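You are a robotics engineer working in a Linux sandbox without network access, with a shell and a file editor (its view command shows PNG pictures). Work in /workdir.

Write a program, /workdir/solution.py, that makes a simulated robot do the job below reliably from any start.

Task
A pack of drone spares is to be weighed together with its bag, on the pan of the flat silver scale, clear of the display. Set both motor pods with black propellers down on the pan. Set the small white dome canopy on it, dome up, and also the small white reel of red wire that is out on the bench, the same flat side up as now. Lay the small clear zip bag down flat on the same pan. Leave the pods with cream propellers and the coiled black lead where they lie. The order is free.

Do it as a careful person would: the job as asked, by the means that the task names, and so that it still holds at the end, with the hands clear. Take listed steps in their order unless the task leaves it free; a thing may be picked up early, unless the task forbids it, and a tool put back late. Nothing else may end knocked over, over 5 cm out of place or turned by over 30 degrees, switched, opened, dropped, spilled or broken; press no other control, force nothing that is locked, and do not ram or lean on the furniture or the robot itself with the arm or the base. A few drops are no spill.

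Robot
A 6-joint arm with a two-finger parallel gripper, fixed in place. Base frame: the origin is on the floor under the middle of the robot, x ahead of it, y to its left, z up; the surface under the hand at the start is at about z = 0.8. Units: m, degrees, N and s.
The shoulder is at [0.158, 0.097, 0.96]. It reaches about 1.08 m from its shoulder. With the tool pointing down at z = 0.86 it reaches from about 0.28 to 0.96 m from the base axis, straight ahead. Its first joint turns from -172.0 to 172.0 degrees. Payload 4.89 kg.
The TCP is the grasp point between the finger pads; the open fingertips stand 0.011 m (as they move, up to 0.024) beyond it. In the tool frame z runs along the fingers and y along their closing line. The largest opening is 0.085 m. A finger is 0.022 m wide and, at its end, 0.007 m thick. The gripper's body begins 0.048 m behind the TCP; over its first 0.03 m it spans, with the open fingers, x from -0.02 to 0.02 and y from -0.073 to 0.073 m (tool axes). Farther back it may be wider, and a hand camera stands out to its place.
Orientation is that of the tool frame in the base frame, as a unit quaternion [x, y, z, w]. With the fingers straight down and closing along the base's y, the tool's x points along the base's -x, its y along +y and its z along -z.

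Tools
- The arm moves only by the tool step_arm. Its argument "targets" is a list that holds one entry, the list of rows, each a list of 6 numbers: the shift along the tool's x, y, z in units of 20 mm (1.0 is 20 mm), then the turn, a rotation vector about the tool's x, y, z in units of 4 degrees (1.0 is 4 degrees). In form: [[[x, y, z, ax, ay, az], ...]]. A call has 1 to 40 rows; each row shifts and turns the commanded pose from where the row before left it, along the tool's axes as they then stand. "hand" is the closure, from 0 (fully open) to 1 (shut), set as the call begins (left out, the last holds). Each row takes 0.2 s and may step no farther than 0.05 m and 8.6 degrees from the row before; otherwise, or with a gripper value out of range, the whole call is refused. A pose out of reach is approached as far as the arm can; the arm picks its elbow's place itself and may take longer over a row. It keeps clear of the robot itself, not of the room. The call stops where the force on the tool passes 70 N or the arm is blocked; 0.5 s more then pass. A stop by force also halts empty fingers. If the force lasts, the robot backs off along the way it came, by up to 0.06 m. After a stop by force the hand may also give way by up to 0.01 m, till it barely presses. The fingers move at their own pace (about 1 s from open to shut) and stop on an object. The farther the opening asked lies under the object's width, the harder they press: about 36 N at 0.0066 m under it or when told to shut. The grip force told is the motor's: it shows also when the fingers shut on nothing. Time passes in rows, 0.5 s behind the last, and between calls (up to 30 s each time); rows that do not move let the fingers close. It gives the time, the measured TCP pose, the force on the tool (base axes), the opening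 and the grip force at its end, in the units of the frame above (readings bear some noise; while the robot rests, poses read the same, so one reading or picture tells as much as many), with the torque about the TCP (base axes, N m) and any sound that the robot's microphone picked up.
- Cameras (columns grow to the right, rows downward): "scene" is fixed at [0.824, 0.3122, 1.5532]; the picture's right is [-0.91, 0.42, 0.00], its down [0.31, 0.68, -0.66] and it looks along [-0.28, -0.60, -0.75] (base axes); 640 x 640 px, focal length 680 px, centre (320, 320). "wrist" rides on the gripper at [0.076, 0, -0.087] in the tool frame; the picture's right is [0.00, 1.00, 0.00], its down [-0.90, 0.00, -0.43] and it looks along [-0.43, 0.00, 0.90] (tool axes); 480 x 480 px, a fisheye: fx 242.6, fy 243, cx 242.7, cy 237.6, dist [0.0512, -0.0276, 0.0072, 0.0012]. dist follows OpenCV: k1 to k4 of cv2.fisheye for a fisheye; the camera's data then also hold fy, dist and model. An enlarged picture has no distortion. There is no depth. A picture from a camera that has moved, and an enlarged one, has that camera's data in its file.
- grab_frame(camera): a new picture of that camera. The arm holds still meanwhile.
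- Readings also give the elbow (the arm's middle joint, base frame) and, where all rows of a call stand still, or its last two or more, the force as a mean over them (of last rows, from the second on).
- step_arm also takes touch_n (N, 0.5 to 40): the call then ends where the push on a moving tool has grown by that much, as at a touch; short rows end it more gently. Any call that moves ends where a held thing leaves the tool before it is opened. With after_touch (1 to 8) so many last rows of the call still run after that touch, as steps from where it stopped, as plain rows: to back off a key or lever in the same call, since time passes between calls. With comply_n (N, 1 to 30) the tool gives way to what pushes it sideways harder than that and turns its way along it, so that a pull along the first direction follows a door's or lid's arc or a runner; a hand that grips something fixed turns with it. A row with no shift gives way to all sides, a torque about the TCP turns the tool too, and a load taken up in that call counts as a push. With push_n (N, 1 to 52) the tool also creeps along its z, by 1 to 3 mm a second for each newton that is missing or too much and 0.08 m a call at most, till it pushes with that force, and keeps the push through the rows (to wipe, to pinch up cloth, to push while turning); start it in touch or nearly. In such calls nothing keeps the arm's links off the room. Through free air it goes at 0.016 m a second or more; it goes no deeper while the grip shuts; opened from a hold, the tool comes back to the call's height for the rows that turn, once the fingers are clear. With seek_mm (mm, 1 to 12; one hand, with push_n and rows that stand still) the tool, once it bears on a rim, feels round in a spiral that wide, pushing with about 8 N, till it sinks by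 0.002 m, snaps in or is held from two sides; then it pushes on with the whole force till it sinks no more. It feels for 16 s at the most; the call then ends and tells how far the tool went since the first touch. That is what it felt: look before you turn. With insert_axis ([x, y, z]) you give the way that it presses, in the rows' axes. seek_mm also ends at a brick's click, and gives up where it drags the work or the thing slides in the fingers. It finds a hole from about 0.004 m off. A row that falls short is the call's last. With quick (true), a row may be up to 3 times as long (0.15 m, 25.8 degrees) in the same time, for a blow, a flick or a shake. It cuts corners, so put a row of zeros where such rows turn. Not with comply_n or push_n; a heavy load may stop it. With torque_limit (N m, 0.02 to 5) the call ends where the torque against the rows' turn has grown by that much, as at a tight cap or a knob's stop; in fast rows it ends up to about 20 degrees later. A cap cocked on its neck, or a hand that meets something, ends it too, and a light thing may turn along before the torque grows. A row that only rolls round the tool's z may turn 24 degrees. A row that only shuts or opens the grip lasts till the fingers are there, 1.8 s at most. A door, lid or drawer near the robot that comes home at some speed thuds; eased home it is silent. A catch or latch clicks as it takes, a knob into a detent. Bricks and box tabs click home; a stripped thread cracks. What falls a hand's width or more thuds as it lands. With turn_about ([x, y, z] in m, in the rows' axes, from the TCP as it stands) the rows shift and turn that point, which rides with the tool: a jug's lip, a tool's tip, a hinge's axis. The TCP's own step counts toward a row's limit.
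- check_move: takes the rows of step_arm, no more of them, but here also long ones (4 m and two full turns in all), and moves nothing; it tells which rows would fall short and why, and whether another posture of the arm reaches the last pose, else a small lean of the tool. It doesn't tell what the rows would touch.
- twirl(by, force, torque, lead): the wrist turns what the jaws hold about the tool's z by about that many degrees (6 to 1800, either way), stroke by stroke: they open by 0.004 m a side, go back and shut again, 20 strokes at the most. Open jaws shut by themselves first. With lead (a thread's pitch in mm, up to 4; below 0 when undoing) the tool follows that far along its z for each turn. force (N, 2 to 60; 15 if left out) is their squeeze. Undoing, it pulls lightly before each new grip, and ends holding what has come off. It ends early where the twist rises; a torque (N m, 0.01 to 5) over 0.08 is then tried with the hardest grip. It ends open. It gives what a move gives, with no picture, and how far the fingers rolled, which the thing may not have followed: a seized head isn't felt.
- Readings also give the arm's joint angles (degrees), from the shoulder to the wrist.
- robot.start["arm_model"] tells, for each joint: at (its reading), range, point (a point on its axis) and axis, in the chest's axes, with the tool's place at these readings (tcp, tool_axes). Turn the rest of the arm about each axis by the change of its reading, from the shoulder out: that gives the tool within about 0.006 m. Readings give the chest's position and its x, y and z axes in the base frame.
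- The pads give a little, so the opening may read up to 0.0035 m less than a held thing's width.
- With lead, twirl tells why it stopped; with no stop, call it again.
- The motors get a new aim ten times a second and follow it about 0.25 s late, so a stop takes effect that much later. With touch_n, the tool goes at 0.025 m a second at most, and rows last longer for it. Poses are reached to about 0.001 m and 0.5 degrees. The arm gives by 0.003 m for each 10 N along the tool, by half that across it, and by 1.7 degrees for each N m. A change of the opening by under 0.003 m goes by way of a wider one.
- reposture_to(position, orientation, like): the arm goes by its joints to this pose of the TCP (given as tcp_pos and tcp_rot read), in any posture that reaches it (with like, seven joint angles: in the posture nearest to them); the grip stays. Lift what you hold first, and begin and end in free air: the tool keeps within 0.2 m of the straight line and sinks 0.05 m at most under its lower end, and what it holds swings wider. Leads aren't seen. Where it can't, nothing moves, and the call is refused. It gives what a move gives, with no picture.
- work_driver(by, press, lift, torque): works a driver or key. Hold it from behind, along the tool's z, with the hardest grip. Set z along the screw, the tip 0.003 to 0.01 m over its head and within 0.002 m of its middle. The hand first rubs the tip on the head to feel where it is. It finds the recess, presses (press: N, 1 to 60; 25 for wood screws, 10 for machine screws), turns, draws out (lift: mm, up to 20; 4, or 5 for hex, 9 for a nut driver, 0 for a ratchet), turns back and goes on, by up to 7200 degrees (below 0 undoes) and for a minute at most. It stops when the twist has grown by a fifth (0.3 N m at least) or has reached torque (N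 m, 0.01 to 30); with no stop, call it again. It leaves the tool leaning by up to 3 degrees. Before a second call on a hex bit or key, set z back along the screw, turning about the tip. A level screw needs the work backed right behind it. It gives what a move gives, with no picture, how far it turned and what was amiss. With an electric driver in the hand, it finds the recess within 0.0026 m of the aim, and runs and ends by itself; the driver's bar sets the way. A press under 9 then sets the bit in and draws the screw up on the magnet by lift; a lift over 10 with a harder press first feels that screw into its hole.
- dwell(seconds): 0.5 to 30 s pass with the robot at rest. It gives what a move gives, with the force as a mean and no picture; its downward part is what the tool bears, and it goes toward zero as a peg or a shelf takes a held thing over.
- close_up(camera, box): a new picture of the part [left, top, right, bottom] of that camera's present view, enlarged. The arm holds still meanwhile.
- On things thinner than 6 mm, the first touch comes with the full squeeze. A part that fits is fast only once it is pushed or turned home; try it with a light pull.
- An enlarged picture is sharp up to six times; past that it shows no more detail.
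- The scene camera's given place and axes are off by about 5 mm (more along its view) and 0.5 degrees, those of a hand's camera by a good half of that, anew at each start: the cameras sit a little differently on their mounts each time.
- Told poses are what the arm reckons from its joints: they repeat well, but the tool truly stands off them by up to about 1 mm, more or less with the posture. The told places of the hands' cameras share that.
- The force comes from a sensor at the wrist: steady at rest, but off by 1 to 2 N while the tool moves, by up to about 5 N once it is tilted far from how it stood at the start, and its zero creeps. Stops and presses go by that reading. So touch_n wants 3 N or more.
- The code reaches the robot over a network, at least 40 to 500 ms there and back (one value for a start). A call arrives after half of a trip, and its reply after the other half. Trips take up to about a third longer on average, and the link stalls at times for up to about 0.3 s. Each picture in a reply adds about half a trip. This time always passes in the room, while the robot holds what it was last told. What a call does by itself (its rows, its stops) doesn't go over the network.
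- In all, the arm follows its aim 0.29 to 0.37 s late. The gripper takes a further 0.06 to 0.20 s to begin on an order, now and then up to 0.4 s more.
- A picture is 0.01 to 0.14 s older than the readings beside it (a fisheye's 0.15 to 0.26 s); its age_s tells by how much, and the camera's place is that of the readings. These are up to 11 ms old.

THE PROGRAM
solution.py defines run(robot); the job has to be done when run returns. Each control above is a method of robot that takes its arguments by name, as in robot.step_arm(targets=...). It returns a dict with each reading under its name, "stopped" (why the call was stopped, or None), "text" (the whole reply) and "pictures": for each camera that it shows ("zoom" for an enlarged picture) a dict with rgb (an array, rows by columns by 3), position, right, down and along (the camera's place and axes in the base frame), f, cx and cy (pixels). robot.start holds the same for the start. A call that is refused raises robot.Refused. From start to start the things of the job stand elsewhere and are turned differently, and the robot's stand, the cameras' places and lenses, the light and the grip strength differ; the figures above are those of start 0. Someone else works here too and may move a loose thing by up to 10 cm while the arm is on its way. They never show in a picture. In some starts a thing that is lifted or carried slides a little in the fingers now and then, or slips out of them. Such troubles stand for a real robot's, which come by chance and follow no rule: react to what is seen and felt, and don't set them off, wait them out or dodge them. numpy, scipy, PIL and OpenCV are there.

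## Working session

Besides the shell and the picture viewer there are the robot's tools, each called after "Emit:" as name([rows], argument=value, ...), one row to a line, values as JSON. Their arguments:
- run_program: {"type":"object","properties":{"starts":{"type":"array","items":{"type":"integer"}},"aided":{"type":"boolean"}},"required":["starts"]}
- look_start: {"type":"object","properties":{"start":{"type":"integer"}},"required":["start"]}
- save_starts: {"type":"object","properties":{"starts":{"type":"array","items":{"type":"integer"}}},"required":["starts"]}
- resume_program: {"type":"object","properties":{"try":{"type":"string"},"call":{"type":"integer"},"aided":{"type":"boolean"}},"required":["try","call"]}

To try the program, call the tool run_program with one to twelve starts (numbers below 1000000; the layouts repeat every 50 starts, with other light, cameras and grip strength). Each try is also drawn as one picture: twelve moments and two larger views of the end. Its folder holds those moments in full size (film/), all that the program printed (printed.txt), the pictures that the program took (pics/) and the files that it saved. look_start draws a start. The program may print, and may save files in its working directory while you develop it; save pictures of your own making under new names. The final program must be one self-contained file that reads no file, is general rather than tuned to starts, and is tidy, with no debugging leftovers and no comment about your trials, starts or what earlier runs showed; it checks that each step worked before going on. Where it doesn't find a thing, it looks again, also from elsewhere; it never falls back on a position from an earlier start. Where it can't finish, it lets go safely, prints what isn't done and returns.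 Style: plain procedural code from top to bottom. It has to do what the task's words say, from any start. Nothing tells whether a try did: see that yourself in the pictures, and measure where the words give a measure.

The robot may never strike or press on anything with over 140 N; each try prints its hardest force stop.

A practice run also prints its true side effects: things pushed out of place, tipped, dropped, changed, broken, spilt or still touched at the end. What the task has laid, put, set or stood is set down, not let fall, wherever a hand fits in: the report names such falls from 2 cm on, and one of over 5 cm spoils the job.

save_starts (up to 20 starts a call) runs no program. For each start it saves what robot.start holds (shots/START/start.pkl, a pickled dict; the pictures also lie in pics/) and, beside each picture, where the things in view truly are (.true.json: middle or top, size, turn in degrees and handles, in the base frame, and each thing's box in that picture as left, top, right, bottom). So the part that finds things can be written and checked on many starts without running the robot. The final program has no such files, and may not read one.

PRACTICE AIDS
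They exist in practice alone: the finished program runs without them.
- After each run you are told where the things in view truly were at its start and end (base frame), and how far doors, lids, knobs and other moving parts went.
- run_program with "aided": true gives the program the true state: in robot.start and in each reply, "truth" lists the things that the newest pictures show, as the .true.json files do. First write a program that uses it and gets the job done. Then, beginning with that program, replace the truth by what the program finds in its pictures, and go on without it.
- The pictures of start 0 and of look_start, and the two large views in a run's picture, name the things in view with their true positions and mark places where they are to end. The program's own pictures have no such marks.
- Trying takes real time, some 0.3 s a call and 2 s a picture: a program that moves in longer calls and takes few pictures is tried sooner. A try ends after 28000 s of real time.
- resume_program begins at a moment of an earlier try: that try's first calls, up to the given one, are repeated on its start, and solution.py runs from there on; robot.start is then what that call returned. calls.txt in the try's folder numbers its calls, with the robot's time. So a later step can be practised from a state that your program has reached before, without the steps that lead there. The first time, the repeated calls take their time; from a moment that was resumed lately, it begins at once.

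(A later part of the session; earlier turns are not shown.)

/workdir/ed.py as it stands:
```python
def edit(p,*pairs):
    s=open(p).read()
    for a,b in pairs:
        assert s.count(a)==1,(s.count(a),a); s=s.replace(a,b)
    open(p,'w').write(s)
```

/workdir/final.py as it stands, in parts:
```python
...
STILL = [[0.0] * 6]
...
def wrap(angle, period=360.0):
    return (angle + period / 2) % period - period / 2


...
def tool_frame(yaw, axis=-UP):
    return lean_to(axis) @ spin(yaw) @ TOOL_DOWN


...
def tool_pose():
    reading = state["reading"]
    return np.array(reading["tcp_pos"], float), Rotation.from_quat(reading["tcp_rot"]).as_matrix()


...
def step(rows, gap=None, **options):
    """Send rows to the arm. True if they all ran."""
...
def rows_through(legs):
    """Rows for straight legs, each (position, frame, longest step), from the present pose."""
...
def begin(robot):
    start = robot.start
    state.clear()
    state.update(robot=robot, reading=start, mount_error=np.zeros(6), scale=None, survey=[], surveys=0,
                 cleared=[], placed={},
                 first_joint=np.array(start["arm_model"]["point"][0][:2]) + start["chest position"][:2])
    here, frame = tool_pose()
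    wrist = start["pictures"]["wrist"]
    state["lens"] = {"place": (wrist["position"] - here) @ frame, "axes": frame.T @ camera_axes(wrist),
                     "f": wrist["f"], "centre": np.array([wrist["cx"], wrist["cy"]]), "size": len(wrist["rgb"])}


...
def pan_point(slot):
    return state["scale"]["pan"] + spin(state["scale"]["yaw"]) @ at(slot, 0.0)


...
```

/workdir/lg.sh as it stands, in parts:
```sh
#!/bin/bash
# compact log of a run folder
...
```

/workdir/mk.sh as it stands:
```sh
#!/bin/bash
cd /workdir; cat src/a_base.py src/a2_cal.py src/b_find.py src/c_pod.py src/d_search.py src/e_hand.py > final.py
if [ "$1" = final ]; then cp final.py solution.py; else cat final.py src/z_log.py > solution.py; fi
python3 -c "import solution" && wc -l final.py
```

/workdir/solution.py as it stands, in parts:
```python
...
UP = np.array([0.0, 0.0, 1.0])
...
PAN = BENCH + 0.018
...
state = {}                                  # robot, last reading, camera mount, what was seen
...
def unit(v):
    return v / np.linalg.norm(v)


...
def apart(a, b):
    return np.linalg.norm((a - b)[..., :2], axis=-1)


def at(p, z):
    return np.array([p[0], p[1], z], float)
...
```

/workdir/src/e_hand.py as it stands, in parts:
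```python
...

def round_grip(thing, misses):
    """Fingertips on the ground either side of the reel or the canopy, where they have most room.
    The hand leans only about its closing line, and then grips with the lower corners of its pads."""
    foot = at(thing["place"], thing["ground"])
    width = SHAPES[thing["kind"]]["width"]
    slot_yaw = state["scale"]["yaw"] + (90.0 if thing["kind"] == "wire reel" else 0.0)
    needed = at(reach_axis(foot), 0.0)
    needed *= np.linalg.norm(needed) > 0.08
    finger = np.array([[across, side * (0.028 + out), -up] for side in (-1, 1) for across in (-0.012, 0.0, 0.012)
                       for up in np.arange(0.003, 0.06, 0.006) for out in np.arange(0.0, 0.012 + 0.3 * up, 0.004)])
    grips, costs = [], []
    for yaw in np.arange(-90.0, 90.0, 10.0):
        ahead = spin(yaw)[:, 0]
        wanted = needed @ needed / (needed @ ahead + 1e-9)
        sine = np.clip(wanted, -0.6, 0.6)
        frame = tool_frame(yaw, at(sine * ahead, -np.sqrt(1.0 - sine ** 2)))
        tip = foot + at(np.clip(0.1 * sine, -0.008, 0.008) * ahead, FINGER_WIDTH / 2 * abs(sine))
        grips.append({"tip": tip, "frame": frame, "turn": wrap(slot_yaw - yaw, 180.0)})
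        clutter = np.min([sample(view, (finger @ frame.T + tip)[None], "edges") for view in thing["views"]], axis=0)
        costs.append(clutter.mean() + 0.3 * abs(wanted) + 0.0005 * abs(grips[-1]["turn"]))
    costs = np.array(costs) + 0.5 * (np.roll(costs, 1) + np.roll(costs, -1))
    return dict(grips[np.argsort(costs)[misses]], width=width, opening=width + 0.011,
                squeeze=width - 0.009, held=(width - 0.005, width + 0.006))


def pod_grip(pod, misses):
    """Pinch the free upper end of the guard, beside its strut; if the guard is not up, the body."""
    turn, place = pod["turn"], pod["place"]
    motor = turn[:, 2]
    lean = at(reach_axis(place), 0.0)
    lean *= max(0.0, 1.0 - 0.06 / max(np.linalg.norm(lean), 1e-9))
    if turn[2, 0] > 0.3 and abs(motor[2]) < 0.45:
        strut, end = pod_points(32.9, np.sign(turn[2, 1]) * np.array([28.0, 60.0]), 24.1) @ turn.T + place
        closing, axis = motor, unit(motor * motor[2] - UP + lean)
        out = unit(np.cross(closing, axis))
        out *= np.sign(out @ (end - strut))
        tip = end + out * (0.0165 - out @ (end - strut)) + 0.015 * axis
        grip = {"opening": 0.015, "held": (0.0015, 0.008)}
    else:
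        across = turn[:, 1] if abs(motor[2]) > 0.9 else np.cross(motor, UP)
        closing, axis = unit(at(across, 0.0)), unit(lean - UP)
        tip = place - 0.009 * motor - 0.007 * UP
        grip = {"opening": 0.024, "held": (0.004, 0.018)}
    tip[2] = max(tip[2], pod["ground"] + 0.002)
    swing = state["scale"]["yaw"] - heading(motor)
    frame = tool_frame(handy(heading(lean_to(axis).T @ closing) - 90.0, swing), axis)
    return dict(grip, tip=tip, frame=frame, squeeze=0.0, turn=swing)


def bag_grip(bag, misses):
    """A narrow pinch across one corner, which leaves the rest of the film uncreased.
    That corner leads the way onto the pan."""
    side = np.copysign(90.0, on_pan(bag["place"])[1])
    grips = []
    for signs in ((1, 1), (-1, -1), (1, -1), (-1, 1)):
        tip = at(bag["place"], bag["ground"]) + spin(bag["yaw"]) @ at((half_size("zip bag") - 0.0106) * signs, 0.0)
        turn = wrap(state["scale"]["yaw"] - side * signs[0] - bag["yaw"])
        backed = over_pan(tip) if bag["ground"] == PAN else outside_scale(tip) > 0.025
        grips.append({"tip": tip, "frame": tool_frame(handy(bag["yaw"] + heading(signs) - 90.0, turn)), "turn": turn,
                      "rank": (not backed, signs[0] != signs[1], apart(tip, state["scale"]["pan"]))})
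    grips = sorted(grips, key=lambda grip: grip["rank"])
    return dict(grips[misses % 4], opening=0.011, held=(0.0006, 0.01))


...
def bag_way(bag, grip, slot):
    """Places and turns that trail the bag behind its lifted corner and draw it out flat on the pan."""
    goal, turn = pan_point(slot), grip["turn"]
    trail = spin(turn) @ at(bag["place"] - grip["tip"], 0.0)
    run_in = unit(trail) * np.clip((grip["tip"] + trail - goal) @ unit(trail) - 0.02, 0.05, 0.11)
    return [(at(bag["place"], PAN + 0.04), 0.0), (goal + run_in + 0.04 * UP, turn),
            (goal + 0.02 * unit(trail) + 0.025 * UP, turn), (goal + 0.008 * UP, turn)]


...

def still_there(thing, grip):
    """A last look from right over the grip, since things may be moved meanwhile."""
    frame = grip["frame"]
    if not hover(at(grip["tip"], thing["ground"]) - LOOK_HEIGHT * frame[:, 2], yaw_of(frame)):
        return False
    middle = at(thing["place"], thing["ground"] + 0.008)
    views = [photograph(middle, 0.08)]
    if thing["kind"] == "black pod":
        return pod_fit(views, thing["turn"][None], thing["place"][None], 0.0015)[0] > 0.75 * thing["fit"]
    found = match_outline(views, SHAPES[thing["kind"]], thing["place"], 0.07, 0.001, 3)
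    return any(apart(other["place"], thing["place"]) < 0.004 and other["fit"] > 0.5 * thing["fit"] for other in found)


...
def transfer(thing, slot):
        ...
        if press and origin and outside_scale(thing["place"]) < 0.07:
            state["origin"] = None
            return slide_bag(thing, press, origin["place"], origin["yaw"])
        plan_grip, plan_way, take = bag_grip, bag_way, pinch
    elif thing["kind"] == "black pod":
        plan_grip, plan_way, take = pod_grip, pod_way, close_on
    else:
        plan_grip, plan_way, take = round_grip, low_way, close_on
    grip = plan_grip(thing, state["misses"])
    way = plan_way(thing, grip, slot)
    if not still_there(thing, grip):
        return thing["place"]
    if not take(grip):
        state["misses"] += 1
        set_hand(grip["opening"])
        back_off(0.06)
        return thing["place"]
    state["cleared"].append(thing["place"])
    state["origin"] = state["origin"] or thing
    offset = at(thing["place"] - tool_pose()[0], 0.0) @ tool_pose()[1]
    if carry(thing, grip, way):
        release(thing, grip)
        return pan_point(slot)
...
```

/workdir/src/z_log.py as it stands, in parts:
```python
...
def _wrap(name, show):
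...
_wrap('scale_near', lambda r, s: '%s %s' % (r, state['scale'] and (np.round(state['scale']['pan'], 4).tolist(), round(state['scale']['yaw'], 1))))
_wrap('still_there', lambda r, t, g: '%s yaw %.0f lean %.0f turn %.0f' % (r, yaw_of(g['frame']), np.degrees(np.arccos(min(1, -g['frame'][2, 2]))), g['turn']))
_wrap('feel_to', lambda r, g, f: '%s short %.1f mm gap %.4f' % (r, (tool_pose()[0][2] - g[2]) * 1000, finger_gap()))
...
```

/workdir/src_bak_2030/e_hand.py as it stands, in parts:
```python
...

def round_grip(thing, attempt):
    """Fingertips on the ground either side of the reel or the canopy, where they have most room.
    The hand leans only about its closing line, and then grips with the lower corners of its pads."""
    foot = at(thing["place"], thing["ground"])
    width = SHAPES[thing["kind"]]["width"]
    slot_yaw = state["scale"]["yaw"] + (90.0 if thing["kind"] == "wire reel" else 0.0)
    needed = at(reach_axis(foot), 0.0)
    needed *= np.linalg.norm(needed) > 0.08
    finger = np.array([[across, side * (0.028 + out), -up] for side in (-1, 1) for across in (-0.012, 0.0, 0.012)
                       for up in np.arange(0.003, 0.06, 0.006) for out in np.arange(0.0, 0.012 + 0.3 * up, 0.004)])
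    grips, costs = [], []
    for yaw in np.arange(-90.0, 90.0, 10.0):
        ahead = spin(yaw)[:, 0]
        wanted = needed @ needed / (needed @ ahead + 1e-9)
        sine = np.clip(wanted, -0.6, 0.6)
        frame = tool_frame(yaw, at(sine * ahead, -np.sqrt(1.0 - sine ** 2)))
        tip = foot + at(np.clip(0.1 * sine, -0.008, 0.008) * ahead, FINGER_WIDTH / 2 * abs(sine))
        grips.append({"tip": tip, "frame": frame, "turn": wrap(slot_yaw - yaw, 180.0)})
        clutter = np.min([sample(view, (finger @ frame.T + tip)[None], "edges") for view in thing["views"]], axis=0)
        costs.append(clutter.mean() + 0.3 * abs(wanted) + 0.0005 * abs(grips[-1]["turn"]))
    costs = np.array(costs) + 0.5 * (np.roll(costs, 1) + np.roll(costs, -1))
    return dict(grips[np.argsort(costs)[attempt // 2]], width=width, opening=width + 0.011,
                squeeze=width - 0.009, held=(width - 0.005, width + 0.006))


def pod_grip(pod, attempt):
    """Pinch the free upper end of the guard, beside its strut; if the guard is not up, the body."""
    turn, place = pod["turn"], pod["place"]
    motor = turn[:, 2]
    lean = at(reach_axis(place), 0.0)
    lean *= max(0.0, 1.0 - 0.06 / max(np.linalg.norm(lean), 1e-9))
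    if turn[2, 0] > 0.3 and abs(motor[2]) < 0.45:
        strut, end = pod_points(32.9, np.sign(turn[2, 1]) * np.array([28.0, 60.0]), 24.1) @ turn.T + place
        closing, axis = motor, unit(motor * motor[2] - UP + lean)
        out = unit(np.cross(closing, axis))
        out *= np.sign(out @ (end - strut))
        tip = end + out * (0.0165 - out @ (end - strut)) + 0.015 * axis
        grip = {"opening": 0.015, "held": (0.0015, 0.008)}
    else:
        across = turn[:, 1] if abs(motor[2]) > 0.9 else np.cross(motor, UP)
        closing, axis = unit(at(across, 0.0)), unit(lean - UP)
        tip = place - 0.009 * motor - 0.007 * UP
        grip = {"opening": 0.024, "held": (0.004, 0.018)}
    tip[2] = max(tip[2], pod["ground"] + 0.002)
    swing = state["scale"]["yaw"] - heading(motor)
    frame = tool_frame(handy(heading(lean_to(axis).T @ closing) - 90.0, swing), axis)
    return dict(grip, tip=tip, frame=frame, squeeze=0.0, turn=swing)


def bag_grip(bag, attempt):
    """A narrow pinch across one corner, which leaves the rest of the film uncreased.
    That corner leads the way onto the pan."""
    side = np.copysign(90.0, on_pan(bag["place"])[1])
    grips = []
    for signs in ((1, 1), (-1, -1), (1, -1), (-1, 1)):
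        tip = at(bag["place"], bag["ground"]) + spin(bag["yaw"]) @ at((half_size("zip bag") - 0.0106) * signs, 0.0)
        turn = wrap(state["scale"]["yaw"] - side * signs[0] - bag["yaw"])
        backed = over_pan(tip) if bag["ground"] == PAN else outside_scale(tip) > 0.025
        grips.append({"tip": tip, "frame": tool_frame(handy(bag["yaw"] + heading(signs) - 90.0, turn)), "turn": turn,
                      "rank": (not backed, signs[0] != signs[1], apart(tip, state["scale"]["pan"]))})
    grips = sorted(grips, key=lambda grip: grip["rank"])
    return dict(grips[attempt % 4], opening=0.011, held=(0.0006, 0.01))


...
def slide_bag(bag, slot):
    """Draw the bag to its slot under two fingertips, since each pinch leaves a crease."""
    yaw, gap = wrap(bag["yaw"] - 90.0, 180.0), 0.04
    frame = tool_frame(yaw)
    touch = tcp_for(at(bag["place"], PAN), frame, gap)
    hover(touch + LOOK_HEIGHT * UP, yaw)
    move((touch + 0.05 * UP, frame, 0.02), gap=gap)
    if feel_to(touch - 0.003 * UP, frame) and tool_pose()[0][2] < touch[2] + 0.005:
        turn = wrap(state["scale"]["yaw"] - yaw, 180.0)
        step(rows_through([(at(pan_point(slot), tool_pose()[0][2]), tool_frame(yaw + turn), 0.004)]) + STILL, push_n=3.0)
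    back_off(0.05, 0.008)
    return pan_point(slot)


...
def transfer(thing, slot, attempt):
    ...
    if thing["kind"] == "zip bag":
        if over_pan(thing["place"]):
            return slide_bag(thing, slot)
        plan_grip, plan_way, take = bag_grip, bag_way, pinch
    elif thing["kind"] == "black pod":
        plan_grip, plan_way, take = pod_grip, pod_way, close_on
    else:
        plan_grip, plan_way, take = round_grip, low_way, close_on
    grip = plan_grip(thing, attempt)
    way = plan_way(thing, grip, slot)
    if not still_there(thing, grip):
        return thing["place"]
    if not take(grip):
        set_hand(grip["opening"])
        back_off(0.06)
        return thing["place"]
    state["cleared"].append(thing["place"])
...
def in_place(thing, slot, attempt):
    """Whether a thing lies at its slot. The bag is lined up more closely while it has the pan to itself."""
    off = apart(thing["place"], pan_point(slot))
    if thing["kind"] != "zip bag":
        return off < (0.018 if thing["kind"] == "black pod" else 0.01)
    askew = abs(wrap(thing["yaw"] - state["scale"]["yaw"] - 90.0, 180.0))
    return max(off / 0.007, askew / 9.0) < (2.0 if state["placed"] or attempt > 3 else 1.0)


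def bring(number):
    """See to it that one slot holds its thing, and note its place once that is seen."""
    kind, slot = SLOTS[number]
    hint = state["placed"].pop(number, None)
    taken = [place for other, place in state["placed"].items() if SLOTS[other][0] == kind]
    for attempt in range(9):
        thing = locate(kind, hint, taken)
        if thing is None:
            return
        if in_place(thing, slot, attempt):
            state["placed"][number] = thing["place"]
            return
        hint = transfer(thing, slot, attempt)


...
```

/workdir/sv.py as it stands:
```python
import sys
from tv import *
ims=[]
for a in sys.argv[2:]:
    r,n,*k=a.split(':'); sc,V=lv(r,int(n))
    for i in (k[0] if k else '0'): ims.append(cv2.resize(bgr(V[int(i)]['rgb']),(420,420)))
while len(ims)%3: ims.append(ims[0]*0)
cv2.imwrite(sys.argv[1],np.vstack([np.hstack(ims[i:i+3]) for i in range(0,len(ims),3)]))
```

View /workdir/v/a.png

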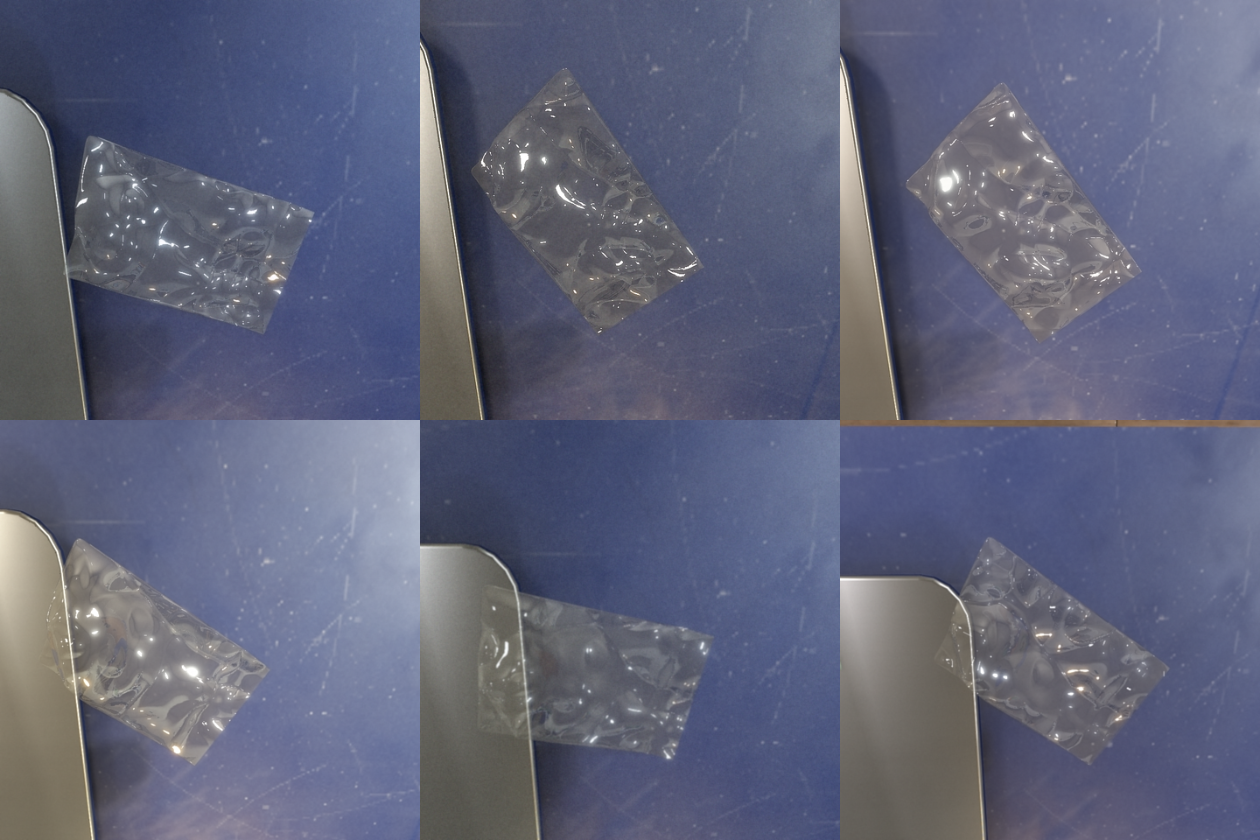

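```bash
cd /workdir; cp src/e_hand.py e_hand_slide.bak; cp src_bak_2030/e_hand.py src/e_hand.py; python3 - <<'E'
from ed import edit
edit('src/e_hand.py',
('def round_grip(thing, attempt):','def round_grip(thing, misses):'),
('grips[np.argsort(costs)[attempt // 2]]','grips[np.argsort(costs)[misses]]'),
('def pod_grip(pod, attempt):','def pod_grip(pod, misses):'),
('def bag_grip(bag, attempt):','def bag_grip(bag, misses):'),
('grips[attempt % 4]','grips[misses % 4]'),
('grip = plan_grip(thing, attempt)','grip = plan_grip(thing, state["misses"])'),
('''    if not take(grip):
        set_hand''','''    if not take(grip):
        state["misses"] += 1
        set_hand'''),
('''    for attempt in range(9):
        thing = locate''','''    state["misses"] = 0
    for attempt in range(9):
        thing = locate'''),
('''def still_there(thing, grip):
    """A last look from right over the grip, since things may be moved meanwhile."""''','''def still_there(thing, grip, slack):
    """A last look from right over the grip, since things may be moved meanwhile."""'''),
('thing["place"][None], 0.0015)[0]','thing["place"][None], 0.0015 * slack)[0]'),
('''    return any(apart(other["place"], thing["place"]) < 0.004 and other["fit"] > 0.5 * thing["fit"] for other in found)''',
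'''    return any(apart(other["place"], thing["place"]) < 0.004 * slack
               and other["fit"] > 0.5 * thing["fit"] for other in found)'''),
('if not still_there(thing, grip):','if not still_there(thing, grip, 1.0 + 0.5 * attempt):'),
)
edit('src/z_log.py',("_wrap('still_there', lambda r, t, g:","_wrap('still_there', lambda r, t, g, s:"))
E
./mk.sh; cat src/x_res.py >> solution.py
```

```text
1086 final.py
```

Emit:
resume_program(try="021_start54", call=44, aided=true)

```text
start 54: the program ran to its end; ended at 173 s after 43 calls; force stops 0; side effects: none; picture: runs/023_start54/film.png
truly, at the start (base frame, m): black anticlockwise motor pod middle [0.942, -0.076, 0.818], turned 178.0 degrees; bench scale pan top [0.678, -0.25, 0.818], turned -90.0 degrees; black anticlockwise motor pod middle [0.889, -0.034, 0.821], turned 87.0 degrees; drone canopy middle [1.02, -0.04, 0.809], turned 95.0 degrees; wire reel middle [0.681, -0.388, 0.811], turned -163.0 degrees; zip bag middle [0.666, -0.067, 0.804], its own corners [[0.622, -0.033, 0.805], [0.616, -0.091, 0.806], [0.71, -0.1, 0.804], [0.715, -0.042, 0.805]], 100% lying open; bench scale middle [0.66, -0.25, 0.809], turned -90.0 degrees; arm card middle [0.797, 0.034, 0.804], turned 177.0 degrees; bench scale tare button middle [0.574, -0.305, 0.819], slid to -0.0 (shut 0.0, open 0.002); charging lead middle [0.807, -0.08, 0.801]; USB plug middle [0.818, -0.076, 0.803], turned -124.0 degrees; white clockwise motor pod middle [0.878, -0.098, 0.816], turned -63.0 degrees; guide cover middle [0.86, 0.04, 0.803], turned to -0.0 degrees (shut 0.0, open 178.0); build guide middle [0.86, 0.04, 0.802], turned -86.0 degrees; parts list middle [0.865, 0.039, 0.8], its own corners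 [[0.787, 0.087, 0.8], [0.794, -0.02, 0.8], [0.944, -0.01, 0.8], [0.936, 0.098, 0.8]], 100% lying open; arm card middle [0.831, -0.225, 0.801], turned -88.0 degrees
truly, at the end (base frame, m): black anticlockwise motor pod middle [0.942, -0.076, 0.818], turned 178.0 degrees; bench scale pan top [0.678, -0.25, 0.818], turned -90.0 degrees; black anticlockwise motor pod middle [0.889, -0.034, 0.821], turned 87.0 degrees; drone canopy middle [1.02, -0.04, 0.809], turned 95.0 degrees; wire reel middle [0.681, -0.388, 0.811], turned -163.0 degrees; zip bag middle [0.64, -0.227, 0.823], its own corners [[0.617, -0.176, 0.824], [0.67, -0.186, 0.818], [0.659, -0.277, 0.83], [0.64, -0.251, 0.829]], 87% lying open; bench scale middle [0.66, -0.25, 0.809], turned -90.0 degrees; bench scale tare button middle [0.574, -0.305, 0.819], slid to -0.0 (shut 0.0, open 0.002); micro plug middle [0.778, -0.094, 0.802], turned -93.0 degrees; charging lead middle [0.807, -0.08, 0.801]; USB plug middle [0.818, -0.076, 0.803], turned -124.0 degrees; arm card middle [0.831, -0.225, 0.801], turned -88.0 degrees; white clockwise motor pod middle [0.878, -0.098, 0.816], turned -63.0 degrees; arm card middle [0.797, 0.034, 0.804], turned 177.0 degrees; propeller middle [0.886, -0.077, 0.821], turned to 0.0 degrees (shut 0.0, open 360.0); guide cover middle [0.86, 0.04, 0.803], turned to -0.0 degrees (shut 0.0, open 178.0)
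truly, parts that move: bench scale tare button slides from 0 (shut) to 2 (open) mm: -0 at the start, -0 to -0 on the way, -0 at the end; guide cover turns from 0 (shut) to 178 (open) degrees: -0 at the start, -0 to -0 on the way, -0 at the end; propeller turns from 0 (shut) to 360 (open) degrees: 1.3 at the start, 0 to 1.3 on the way, 0 at the end; throttle dial turns from 0 (shut) to 120 (open) degrees: 0 at the start, 0 to 0 on the way, 0 at the end; charger mode slider slides from 0 (shut) to 32 (open) mm: 0 at the start, 0 to 0 on the way, 0 at the end; charger start key slides from 0 (shut) to 2 (open) mm: -0 at the start, -0 to -0 on the way, -0 at the end; thrust stand switch turns from 0 (shut) to 24 (open) degrees: 0 at the start, 0 to 0 on the way, 0 at the end; pair key slides from 0 (shut) to 2 (open) mm: -0 at the start, -0 to -0 on the way, -0 at the end
```

```bash
cd /workdir; cat > lb.sh <<'E'
./lg.sh "$@" | sed -e 's/like [0-9.]* //' -e 's/transfer zip bag//' -e 's/zip bag: //' | grep . | cut -c1-260
E
chmod +x lb.sh; ./lb.sh 023_start54; python3 sv.py v/a.png 023_start54:1:0 023_start54:2:0 023_start54:3:0
```

```text
== 023_start54: 
[ 98.5] v01 fit 0.57 pan [-70, 132] yaw 72.1 /  yaw 27 lean 0 turn -162 / f 9.0 / pinch gap 0.0008 grip 8 / f 20.4 / carry gap 0.0000 grip 4 /  [0.661, -0.233, 0.823] (0.88, 0.834)
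[147.1] v02 fit 0.54 pan [-17, 17] yaw 67.8 / f 4.3 / slide_bag done /  [0.64, -0.227, 0.823] (0.87, 0.831)
[172.3] v03 fit 0.49 pan [-39, 23] yaw 83.1
```

View /workdir/v/a.png

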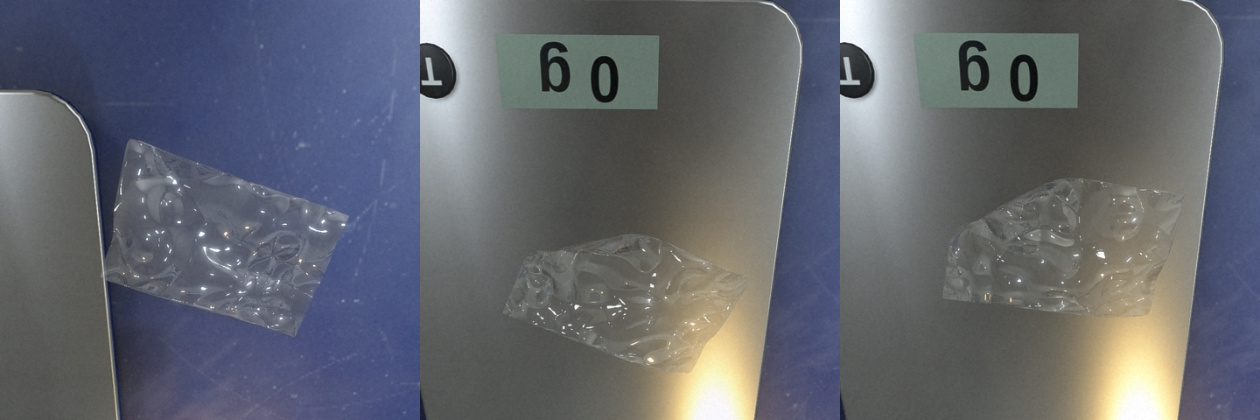

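```bash
cd /workdir; python3 - <<'E'
from ed import edit
edit('src/e_hand.py',
('''    return [(at(bag["place"], PAN + 0.04), 0.0), (goal + run_in + 0.04 * UP, turn),
            (goal + 0.02 * unit(trail) + 0.025 * UP, turn), (goal + 0.008 * UP, turn)]''',
'''    swing = zip(np.linspace(at(bag["place"], PAN + 0.04), goal + run_in + 0.04 * UP, 7), np.linspace(0.0, turn, 7))
    return [*swing, (goal + 0.02 * unit(trail) + 0.025 * UP, turn), (goal + 0.008 * UP, turn)]'''))
E
./mk.sh; cat src/x_res.py >> solution.py
```

```text
1086 final.py
```

Emit:
resume_program(try="021_start54", call=44, aided=true)

```text
start 54: the program ran to its end; ended at 204 s after 61 calls; force stops 0; side effects: none; picture: runs/024_start54/film.png
truly, at the start (base frame, m): black anticlockwise motor pod middle [0.942, -0.076, 0.818], turned 178.0 degrees; bench scale pan top [0.678, -0.25, 0.818], turned -90.0 degrees; black anticlockwise motor pod middle [0.889, -0.034, 0.821], turned 87.0 degrees; drone canopy middle [1.02, -0.04, 0.809], turned 95.0 degrees; wire reel middle [0.681, -0.388, 0.811], turned -163.0 degrees; zip bag middle [0.666, -0.067, 0.804], its own corners [[0.622, -0.033, 0.805], [0.616, -0.091, 0.806], [0.71, -0.1, 0.804], [0.715, -0.042, 0.805]], 100% lying open; bench scale middle [0.66, -0.25, 0.809], turned -90.0 degrees; arm card middle [0.797, 0.034, 0.804], turned 177.0 degrees; bench scale tare button middle [0.574, -0.305, 0.819], slid to -0.0 (shut 0.0, open 0.002); charging lead middle [0.807, -0.08, 0.801]; USB plug middle [0.818, -0.076, 0.803], turned -124.0 degrees; white clockwise motor pod middle [0.878, -0.098, 0.816], turned -63.0 degrees; guide cover middle [0.86, 0.04, 0.803], turned to -0.0 degrees (shut 0.0, open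 178.0); build guide middle [0.86, 0.04, 0.802], turned -86.0 degrees; parts list middle [0.865, 0.039, 0.8], its own corners [[0.787, 0.087, 0.8], [0.794, -0.02, 0.8], [0.944, -0.01, 0.8], [0.936, 0.098, 0.8]], 100% lying open; arm card middle [0.831, -0.225, 0.801], turned -88.0 degrees
truly, at the end (base frame, m): black anticlockwise motor pod middle [0.942, -0.076, 0.818], turned 178.0 degrees; bench scale pan top [0.678, -0.25, 0.818], turned -90.0 degrees; black anticlockwise motor pod middle [0.889, -0.034, 0.821], turned 87.0 degrees; drone canopy middle [1.02, -0.04, 0.809], turned 95.0 degrees; wire reel middle [0.681, -0.388, 0.811], turned -163.0 degrees; zip bag middle [0.639, -0.229, 0.825], its own corners [[0.67, -0.182, 0.825], [0.616, -0.182, 0.831], [0.608, -0.273, 0.825], [0.659, -0.27, 0.829]], 95% lying open; bench scale middle [0.66, -0.25, 0.809], turned -90.0 degrees; bench scale tare button middle [0.574, -0.305, 0.819], slid to -0.0 (shut 0.0, open 0.002); micro plug middle [0.778, -0.094, 0.802], turned -93.0 degrees; charging lead middle [0.807, -0.08, 0.801]; USB plug middle [0.818, -0.076, 0.803], turned -124.0 degrees; arm card middle [0.831, -0.225, 0.801], turned -88.0 degrees; white clockwise motor pod middle [0.878, -0.098, 0.816], turned -63.0 degrees; arm card middle [0.797, 0.034, 0.804], turned 177.0 degrees; propeller middle [0.886, -0.077, 0.821], turned to 0.0 degrees (shut 0.0, open 360.0); guide cover middle [0.86, 0.04, 0.803], turned to -0.0 degrees (shut 0.0, open 178.0)
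truly, parts that move: bench scale tare button slides from 0 (shut) to 2 (open) mm: -0 at the start, -0 to -0 on the way, -0 at the end; guide cover turns from 0 (shut) to 178 (open) degrees: -0 at the start, -0 to -0 on the way, -0 at the end; propeller turns from 0 (shut) to 360 (open) degrees: 1.3 at the start, 0 to 1.3 on the way, 0 at the end; propeller turns from 0 (shut) to 360 (open) degrees: 0 at the start, 0 to 0 on the way, 0 at the end; propeller turns from 0 (shut) to 360 (open) degrees: 1.3 at the start, 1.3 to 1.3 on the way, 1.3 at the end; throttle dial turns from 0 (shut) to 120 (open) degrees: 0 at the start, 0 to 0 on the way, 0 at the end; thrust stand switch turns from 0 (shut) to 24 (open) degrees: 0 at the start, 0 to 0 on the way, 0 at the end
```

Emit:
resume_program(try="022_start59", call=45, aided=true)

```text
start 59: the program ran to its end; ended at 364 s after 116 calls; force stops 0; side effects: none; picture: runs/025_start59/film.png
truly, at the start (base frame, m): black anticlockwise motor pod middle [0.892, -0.026, 0.818], turned 178.0 degrees; bench scale pan top [0.628, -0.2, 0.818], turned -90.0 degrees; black anticlockwise motor pod middle [0.839, 0.016, 0.821], turned 87.0 degrees; drone canopy middle [0.868, -0.089, 0.809], turned -90.0 degrees; wire reel middle [0.668, -0.411, 0.811], turned -163.0 degrees; zip bag middle [0.617, -0.016, 0.804], its own corners [[0.572, 0.017, 0.805], [0.566, -0.041, 0.806], [0.66, -0.05, 0.804], [0.665, 0.008, 0.805]], 100% lying open; bench scale tare button middle [0.524, -0.255, 0.819], slid to -0.0 (shut 0.0, open 0.002); bench scale middle [0.61, -0.2, 0.809], turned -90.0 degrees; throttle dial middle [0.85, -0.37, 0.852], turned to 0.0 degrees (shut 0.0, open 120.0); arm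 card middle [0.782, -0.175, 0.801], turned -88.0 degrees
truly, at the end (base frame, m): black anticlockwise motor pod middle [0.892, -0.026, 0.818], turned 178.0 degrees; bench scale pan top [0.628, -0.2, 0.818], turned -90.0 degrees; black anticlockwise motor pod middle [0.839, 0.016, 0.821], turned 87.0 degrees; drone canopy middle [0.868, -0.089, 0.809], turned -90.0 degrees; wire reel middle [0.668, -0.411, 0.811], turned -163.0 degrees; zip bag middle [0.581, -0.178, 0.827], its own corners [[0.597, -0.125, 0.828], [0.545, -0.142, 0.822], [0.565, -0.23, 0.825], [0.603, -0.21, 0.839]], 90% lying open; bench scale middle [0.61, -0.2, 0.809], turned -90.0 degrees; bench scale tare button middle [0.524, -0.255, 0.819], slid to -0.0 (shut 0.0, open 0.002); micro plug middle [0.728, -0.044, 0.802], turned -93.0 degrees; charging lead middle [0.757, -0.03, 0.801]; USB plug middle [0.768, -0.026, 0.803], turned -124.0 degrees; arm card middle [0.782, -0.175, 0.801], turned -88.0 degrees; white clockwise motor pod middle [0.828, -0.048, 0.816], turned -63.0 degrees; arm card middle [0.747, 0.084, 0.804], turned 177.0 degrees; propeller middle [0.836, -0.027, 0.821], turned to 0.0 degrees (shut 0.0, open 360.0); propeller middle [0.851, 0.034, 0.806], turned to 1.3 degrees (shut 0.0, open 360.0)
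truly, parts that move: bench scale tare button slides from 0 (shut) to 2 (open) mm: -0 at the start, -0 to -0 on the way, -0 at the end; throttle dial turns from 0 (shut) to 120 (open) degrees: 0 at the start, 0 to 0 on the way, 0 at the end; propeller turns from 0 (shut) to 360 (open) degrees: 0 at the start, 0 to 0 on the way, 0 at the end; guide cover turns from 0 (shut) to 178 (open) degrees: -0 at the start, -0 to -0 on the way, -0 at the end; propeller turns from 0 (shut) to 360 (open) degrees: 0 at the start, 0 to 0 on the way, 0 at the end; propeller turns from 0 (shut) to 360 (open) degrees: 0 at the start, 0 to 0 on the way, 0 at the end; propeller turns from 0 (shut) to 360 (open) degrees: 0 at the start, 0 to 0 on the way, 0 at the end; charger mode slider slides from 0 (shut) to 32 (open) mm: 0 at the start, 0 to 0 on the way, 0 at the end
```

Emit:
resume_program(try="022_start62", call=45, aided=true)

```text
start 62: the program ran to its end; ended at 159 s after 44 calls; force stops 0; side effects: none; picture: runs/026_start62/film.png
truly, at the start (base frame, m): black anticlockwise motor pod middle [0.842, -0.126, 0.818], turned 178.0 degrees; bench scale pan top [0.578, -0.3, 0.818], turned -90.0 degrees; black anticlockwise motor pod middle [0.789, -0.084, 0.821], turned 87.0 degrees; drone canopy middle [0.818, -0.189, 0.809], turned -90.0 degrees; wire reel middle [0.517, -0.502, 0.811], turned -1.0 degrees; zip bag middle [0.566, -0.116, 0.804], its own corners [[0.522, -0.083, 0.805], [0.516, -0.141, 0.806], [0.61, -0.15, 0.804], [0.615, -0.092, 0.805]], 100% lying open; arm card middle [0.697, -0.016, 0.804], turned 177.0 degrees; guide cover middle [0.76, -0.01, 0.803], turned to -0.0 degrees (shut 0.0, open 178.0); build guide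 middle [0.76, -0.01, 0.802], turned -86.0 degrees; flight hub middle [0.75, 0.2, 0.809], turned -90.0 degrees; parts list middle [0.765, -0.011, 0.8], its own corners [[0.687, 0.037, 0.8], [0.694, -0.07, 0.8], [0.844, -0.06, 0.8], [0.836, 0.048, 0.8]], 100% lying open; arm card middle [0.791, -0.019, 0.806], turned 180.0 degrees; micro plug middle [0.678, -0.144, 0.802], turned -93.0 degrees; arm card middle [0.797, -0.009, 0.804], turned -180.0 degrees; charging lead middle [0.707, -0.13, 0.801]; USB plug middle [0.718, -0.126, 0.803], turned -124.0 degrees
truly, at the end (base frame, m): black anticlockwise motor pod middle [0.842, -0.126, 0.818], turned 178.0 degrees; bench scale pan top [0.578, -0.3, 0.818], turned -90.0 degrees; black anticlockwise motor pod middle [0.789, -0.084, 0.821], turned 87.0 degrees; drone canopy middle [0.818, -0.189, 0.809], turned -90.0 degrees; wire reel middle [0.517, -0.502, 0.811], turned -1.0 degrees; zip bag middle [0.537, -0.276, 0.823], its own corners [[0.563, -0.227, 0.827], [0.512, -0.236, 0.835], [0.509, -0.323, 0.822], [0.562, -0.319, 0.827]], 95% lying open; bench scale middle [0.56, -0.3, 0.809], turned -90.0 degrees; bench scale tare button middle [0.474, -0.355, 0.819], slid to -0.0 (shut 0.0, open 0.002); micro plug middle [0.678, -0.144, 0.802], turned -93.0 degrees; charging lead middle [0.707, -0.13, 0.801]; USB plug middle [0.718, -0.126, 0.803], turned -124.0 degrees; arm card middle [0.731, -0.275, 0.801], turned -88.0 degrees; white clockwise motor pod middle [0.778, -0.148, 0.816], turned -63.0 degrees; arm card middle [0.697, -0.016, 0.804], turned 177.0 degrees; propeller middle [0.786, -0.127, 0.821], turned to 0.0 degrees (shut 0.0, open 360.0); guide cover middle [0.76, -0.01, 0.803], turned to -0.0 degrees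 (shut 0.0, open 178.0)
truly, parts that move: guide cover turns from 0 (shut) to 178 (open) degrees: -0 at the start, -0 to -0 on the way, -0 at the end; propeller turns from 0 (shut) to 360 (open) degrees: 1.3 at the start, 0 to 1.3 on the way, 0 at the end; propeller turns from 0 (shut) to 360 (open) degrees: 1.3 at the start, 1.3 to 1.3 on the way, 1.3 at the end; propeller turns from 0 (shut) to 360 (open) degrees: 0 at the start, 0 to 0 on the way, 0 at the end; throttle dial turns from 0 (shut) to 120 (open) degrees: 0 at the start, 0 to 0 on the way, 0 at the end; thrust stand switch turns from 0 (shut) to 24 (open) degrees: 0 at the start, 0 to 0 on the way, 0 at the end; charger mode slider slides from 0 (shut) to 32 (open) mm: 0 at the start, 0 to 0 on the way, 0 at the end; charger start key slides from 0 (shut) to 2 (open) mm: -0 at the start, -0 to -0 on the way, -0 at the end
```

```bash
cd /workdir; ./lb.sh $(ls runs | tail -3)
```

```text
== 024_start54: 
[ 98.5] v01 fit 0.57 pan [-70, 132] yaw 72.6 /  yaw 28 lean 0 turn -163 / f 9.1 / pinch gap 0.0008 grip 42 / step STOPPED stopped in row 22: the held thing left the tool;  at [0.6341, -0.1241, 0.8833] gap 0.0000 / carry False gap 0.0000 grip 30 /  [0.615, -0.1
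[132.4] v02 fit 0.56 pan [-64, 121] yaw -10.5 /  yaw -56 lean 0 turn -80 / f 8.7 / pinch gap 0.0015 grip 4 / f 20.2 / carry gap 0.0015 grip 4 /  [0.635, -0.227, 0.825] (0.94, 0.841)
[179.4] v03 fit 0.44 pan [-42, 24] yaw 68.7 / f 4.3 / slide_bag done /  [0.639, -0.229, 0.825] (0.95, 0.831)
[203.6] v04 fit 0.57 pan [-37, 23] yaw 85.7
== 025_start59: 
[110.9] v01 fit 0.49 pan [-74, 109] yaw 80.5 /  yaw 35 lean 0 turn -171 / f 9.8 / pinch gap 0.0008 grip 0 / f 18.9 / carry gap 0.0000 grip 26 /  [0.554, -0.079, 0.809] (0.96, 0.824)
[166.6] v02 
[184.9] v03 fit 0.54 pan [-73, 119] yaw 63.1 /  yaw 18 lean 0 turn -153 / f 9.7 / pinch gap 0.0012 grip 3 / step STOPPED stopped in row 23: the held thing left the tool;  at [0.5842, -0.0897, 0.8832] gap 0.0000 / carry False gap 0.0000 grip 0 /  [0.578, -0.087
[228.6] v04 fit 0.50 pan [-48, 115] yaw 1.3
[240.0] v05 fit 0.50 pan [-48, 115] yaw 1.9 /  yaw -43 lean 0 turn -92 / f 9.7 / pinch gap 0.0012 grip 0 / f 18.7 / carry gap 0.0000 grip 26 /  [0.581, -0.086, 0.808] (0.92, 0.818)
[293.1] v06 
[310.5] v07 fit 0.53 pan [-46, 115] yaw 4.2 /  yaw -41 lean 0 turn -94 / f 9.7 / pinch gap 0.0016 grip 1 / f 20.1 / carry gap 0.0016 grip 1 /  [0.581, -0.178, 0.827] (0.9, 0.839)
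[363.4] v08 fit 0.52 pan [-45, 23] yaw -77.8
== 026_start62: 
[ 87.6] v01 fit 0.53 pan [-91, 114] yaw 55.4 /  yaw 10 lean 0 turn -145 / f 9.2 / pinch gap 0.0015 grip 2 / f 20.0 / carry gap 0.0015 grip 2 /  [0.528, -0.276, 0.825] (0.95, 0.832)
[134.4] v02 fit 0.53 pan [-49, 24] yaw -84.6 / f 4.6 / slide_bag done /  [0.537, -0.276, 0.823] (0.95, 0.835)
[158.4] v03 fit 0.52 pan [-40, 23] yaw -90.0
```

```bash
cd /workdir
sed -i 's/for attempt in range(9):/for attempt in range(12):/; s/if state\["placed"\] or attempt > 3 else/if state["placed"] or attempt > 5 else/' src/e_hand.py; ./mk.sh; awk 'length>120 {print FILENAME": "FNR": "$0}' src/[a-e]*.py; python3 -m pyflakes final.py 2>&1 | head; python3 - <<'E'
import ast,re
s=open('/workdir/final.py').read(); t=ast.parse(s)
names=[n.name for n in t.body if isinstance(n,ast.FunctionDef)]+[x.id for n in t.body if isinstance(n,ast.Assign) for x in n.targets if isinstance(x,ast.Name)]+[a.name for n in t.body if isinstance(n,(ast.Import,ast.ImportFrom)) for a in n.names]
print([n for n in names if len(re.findall(r'\b%s\b'%n,s))<2])
for f in t.body:
    if isinstance(f,ast.FunctionDef):
        used={n.id for n in ast.walk(f) if isinstance(n,ast.Name) and isinstance(n.ctx,ast.Load)}
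        st={n.id for n in ast.walk(f) if isinstance(n,ast.Name) and isinstance(n.ctx,ast.Store)}|{a.arg for a in f.args.args}
        if st-used-{'_'}: print(f.name, st-used-{'_'})
E
```

```text
1086 final.py
src/a2_cal.py: 25:                 _, likeness, _, (col, row) = cv2.minMaxLoc(cv2.matchTemplate(around, grain[a][patch], cv2.TM_CCOEFF_NORMED))
src/e_hand.py: 96:             votes = votes + cv2.warpAffine(layer, warp, layer.shape[1::-1], flags=cv2.WARP_INVERSE_MAP | cv2.INTER_LINEAR)
src/e_hand.py: 257:         step(rows_through([(at(pan_point(slot), tool_pose()[0][2]), tool_frame(yaw + turn), 0.004)]) + STILL, push_n=3.0)
src/e_hand.py: 361:     print("Not done, not seen in place on the pan: " + ", ".join(undone) if undone else "All five things are on the pan.")
python3.13: No module named pyflakes
['numpy']
pod_grip {'misses'}
```

```bash
cd /workdir; python3 - <<'E'
from ed import edit
edit('src/a2_cal.py',
('''                _, likeness, _, (col, row) = cv2.minMaxLoc(cv2.matchTemplate(around, grain[a][patch], cv2.TM_CCOEFF_NORMED))
''','''                scores = cv2.matchTemplate(around, grain[a][patch], cv2.TM_CCOEFF_NORMED)
                _, likeness, _, (col, row) = cv2.minMaxLoc(scores)
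'''))
edit('src/e_hand.py',
('def round_grip(thing, misses):','def round_grip(thing):'),
('grips[np.argsort(costs)[misses]]','grips[np.argsort(costs)[state["misses"]]]'),
('def pod_grip(pod, misses):','def pod_grip(pod):'),
('def bag_grip(bag, misses):','def bag_grip(bag):'),
('grips[misses % 4]','grips[state["misses"] % 4]'),
('plan_grip(thing, state["misses"])','plan_grip(thing)'),
('''            votes = votes + cv2.warpAffine(layer, warp, layer.shape[1::-1], flags=cv2.WARP_INVERSE_MAP | cv2.INTER_LINEAR)
''','''            votes += cv2.warpAffine(layer, warp, layer.shape[1::-1], flags=cv2.WARP_INVERSE_MAP | cv2.INTER_LINEAR)
'''),
('''        turn = wrap(state["scale"]["yaw"] - yaw, 180.0)
        step(rows_through([(at(pan_point(slot), tool_pose()[0][2]), tool_frame(yaw + turn), 0.004)]) + STILL, push_n=3.0)
''','''        lined_up = tool_frame(yaw + wrap(state["scale"]["yaw"] - yaw, 180.0))
        step(rows_through([(at(pan_point(slot), tool_pose()[0][2]), lined_up, 0.004)]) + STILL, push_n=3.0)
'''),
('''    print("Not done, not seen in place on the pan: " + ", ".join(undone) if undone else "All five things are on the pan.")''',
'''    if undone:
        print("Not done, not seen in place on the pan:", ", ".join(undone))
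    else:
        print("All five things are on the pan.")'''),
('''    """Places and turns that trail the bag behind its lifted corner and draw it out flat on the pan."""''',
'''    """Places and turns that swing the bag round by its lifted corner and draw it out flat on the pan."""'''),
)
edit('src/a_base.py',('''                 cleared=[], placed={},''','''                 cleared=[], placed={}, misses=0,'''))
E
./mk.sh; awk 'length>120' final.py; sed -n '/^def round_grip/,/^def pod_grip/p' final.py | tail -8
```

```text
1090 final.py
        clutter = np.min([sample(view, (finger @ frame.T + tip)[None], "edges") for view in thing["views"]], axis=0)
        costs.append(clutter.mean() + 0.3 * abs(wanted) + 0.0005 * abs(grips[-1]["turn"]))
    costs = np.array(costs) + 0.5 * (np.roll(costs, 1) + np.roll(costs, -1))
    return dict(grips[np.argsort(costs)[state["misses"]]], width=width, opening=width + 0.011,
                squeeze=width - 0.009, held=(width - 0.005, width + 0.006))


def pod_grip(pod):
```

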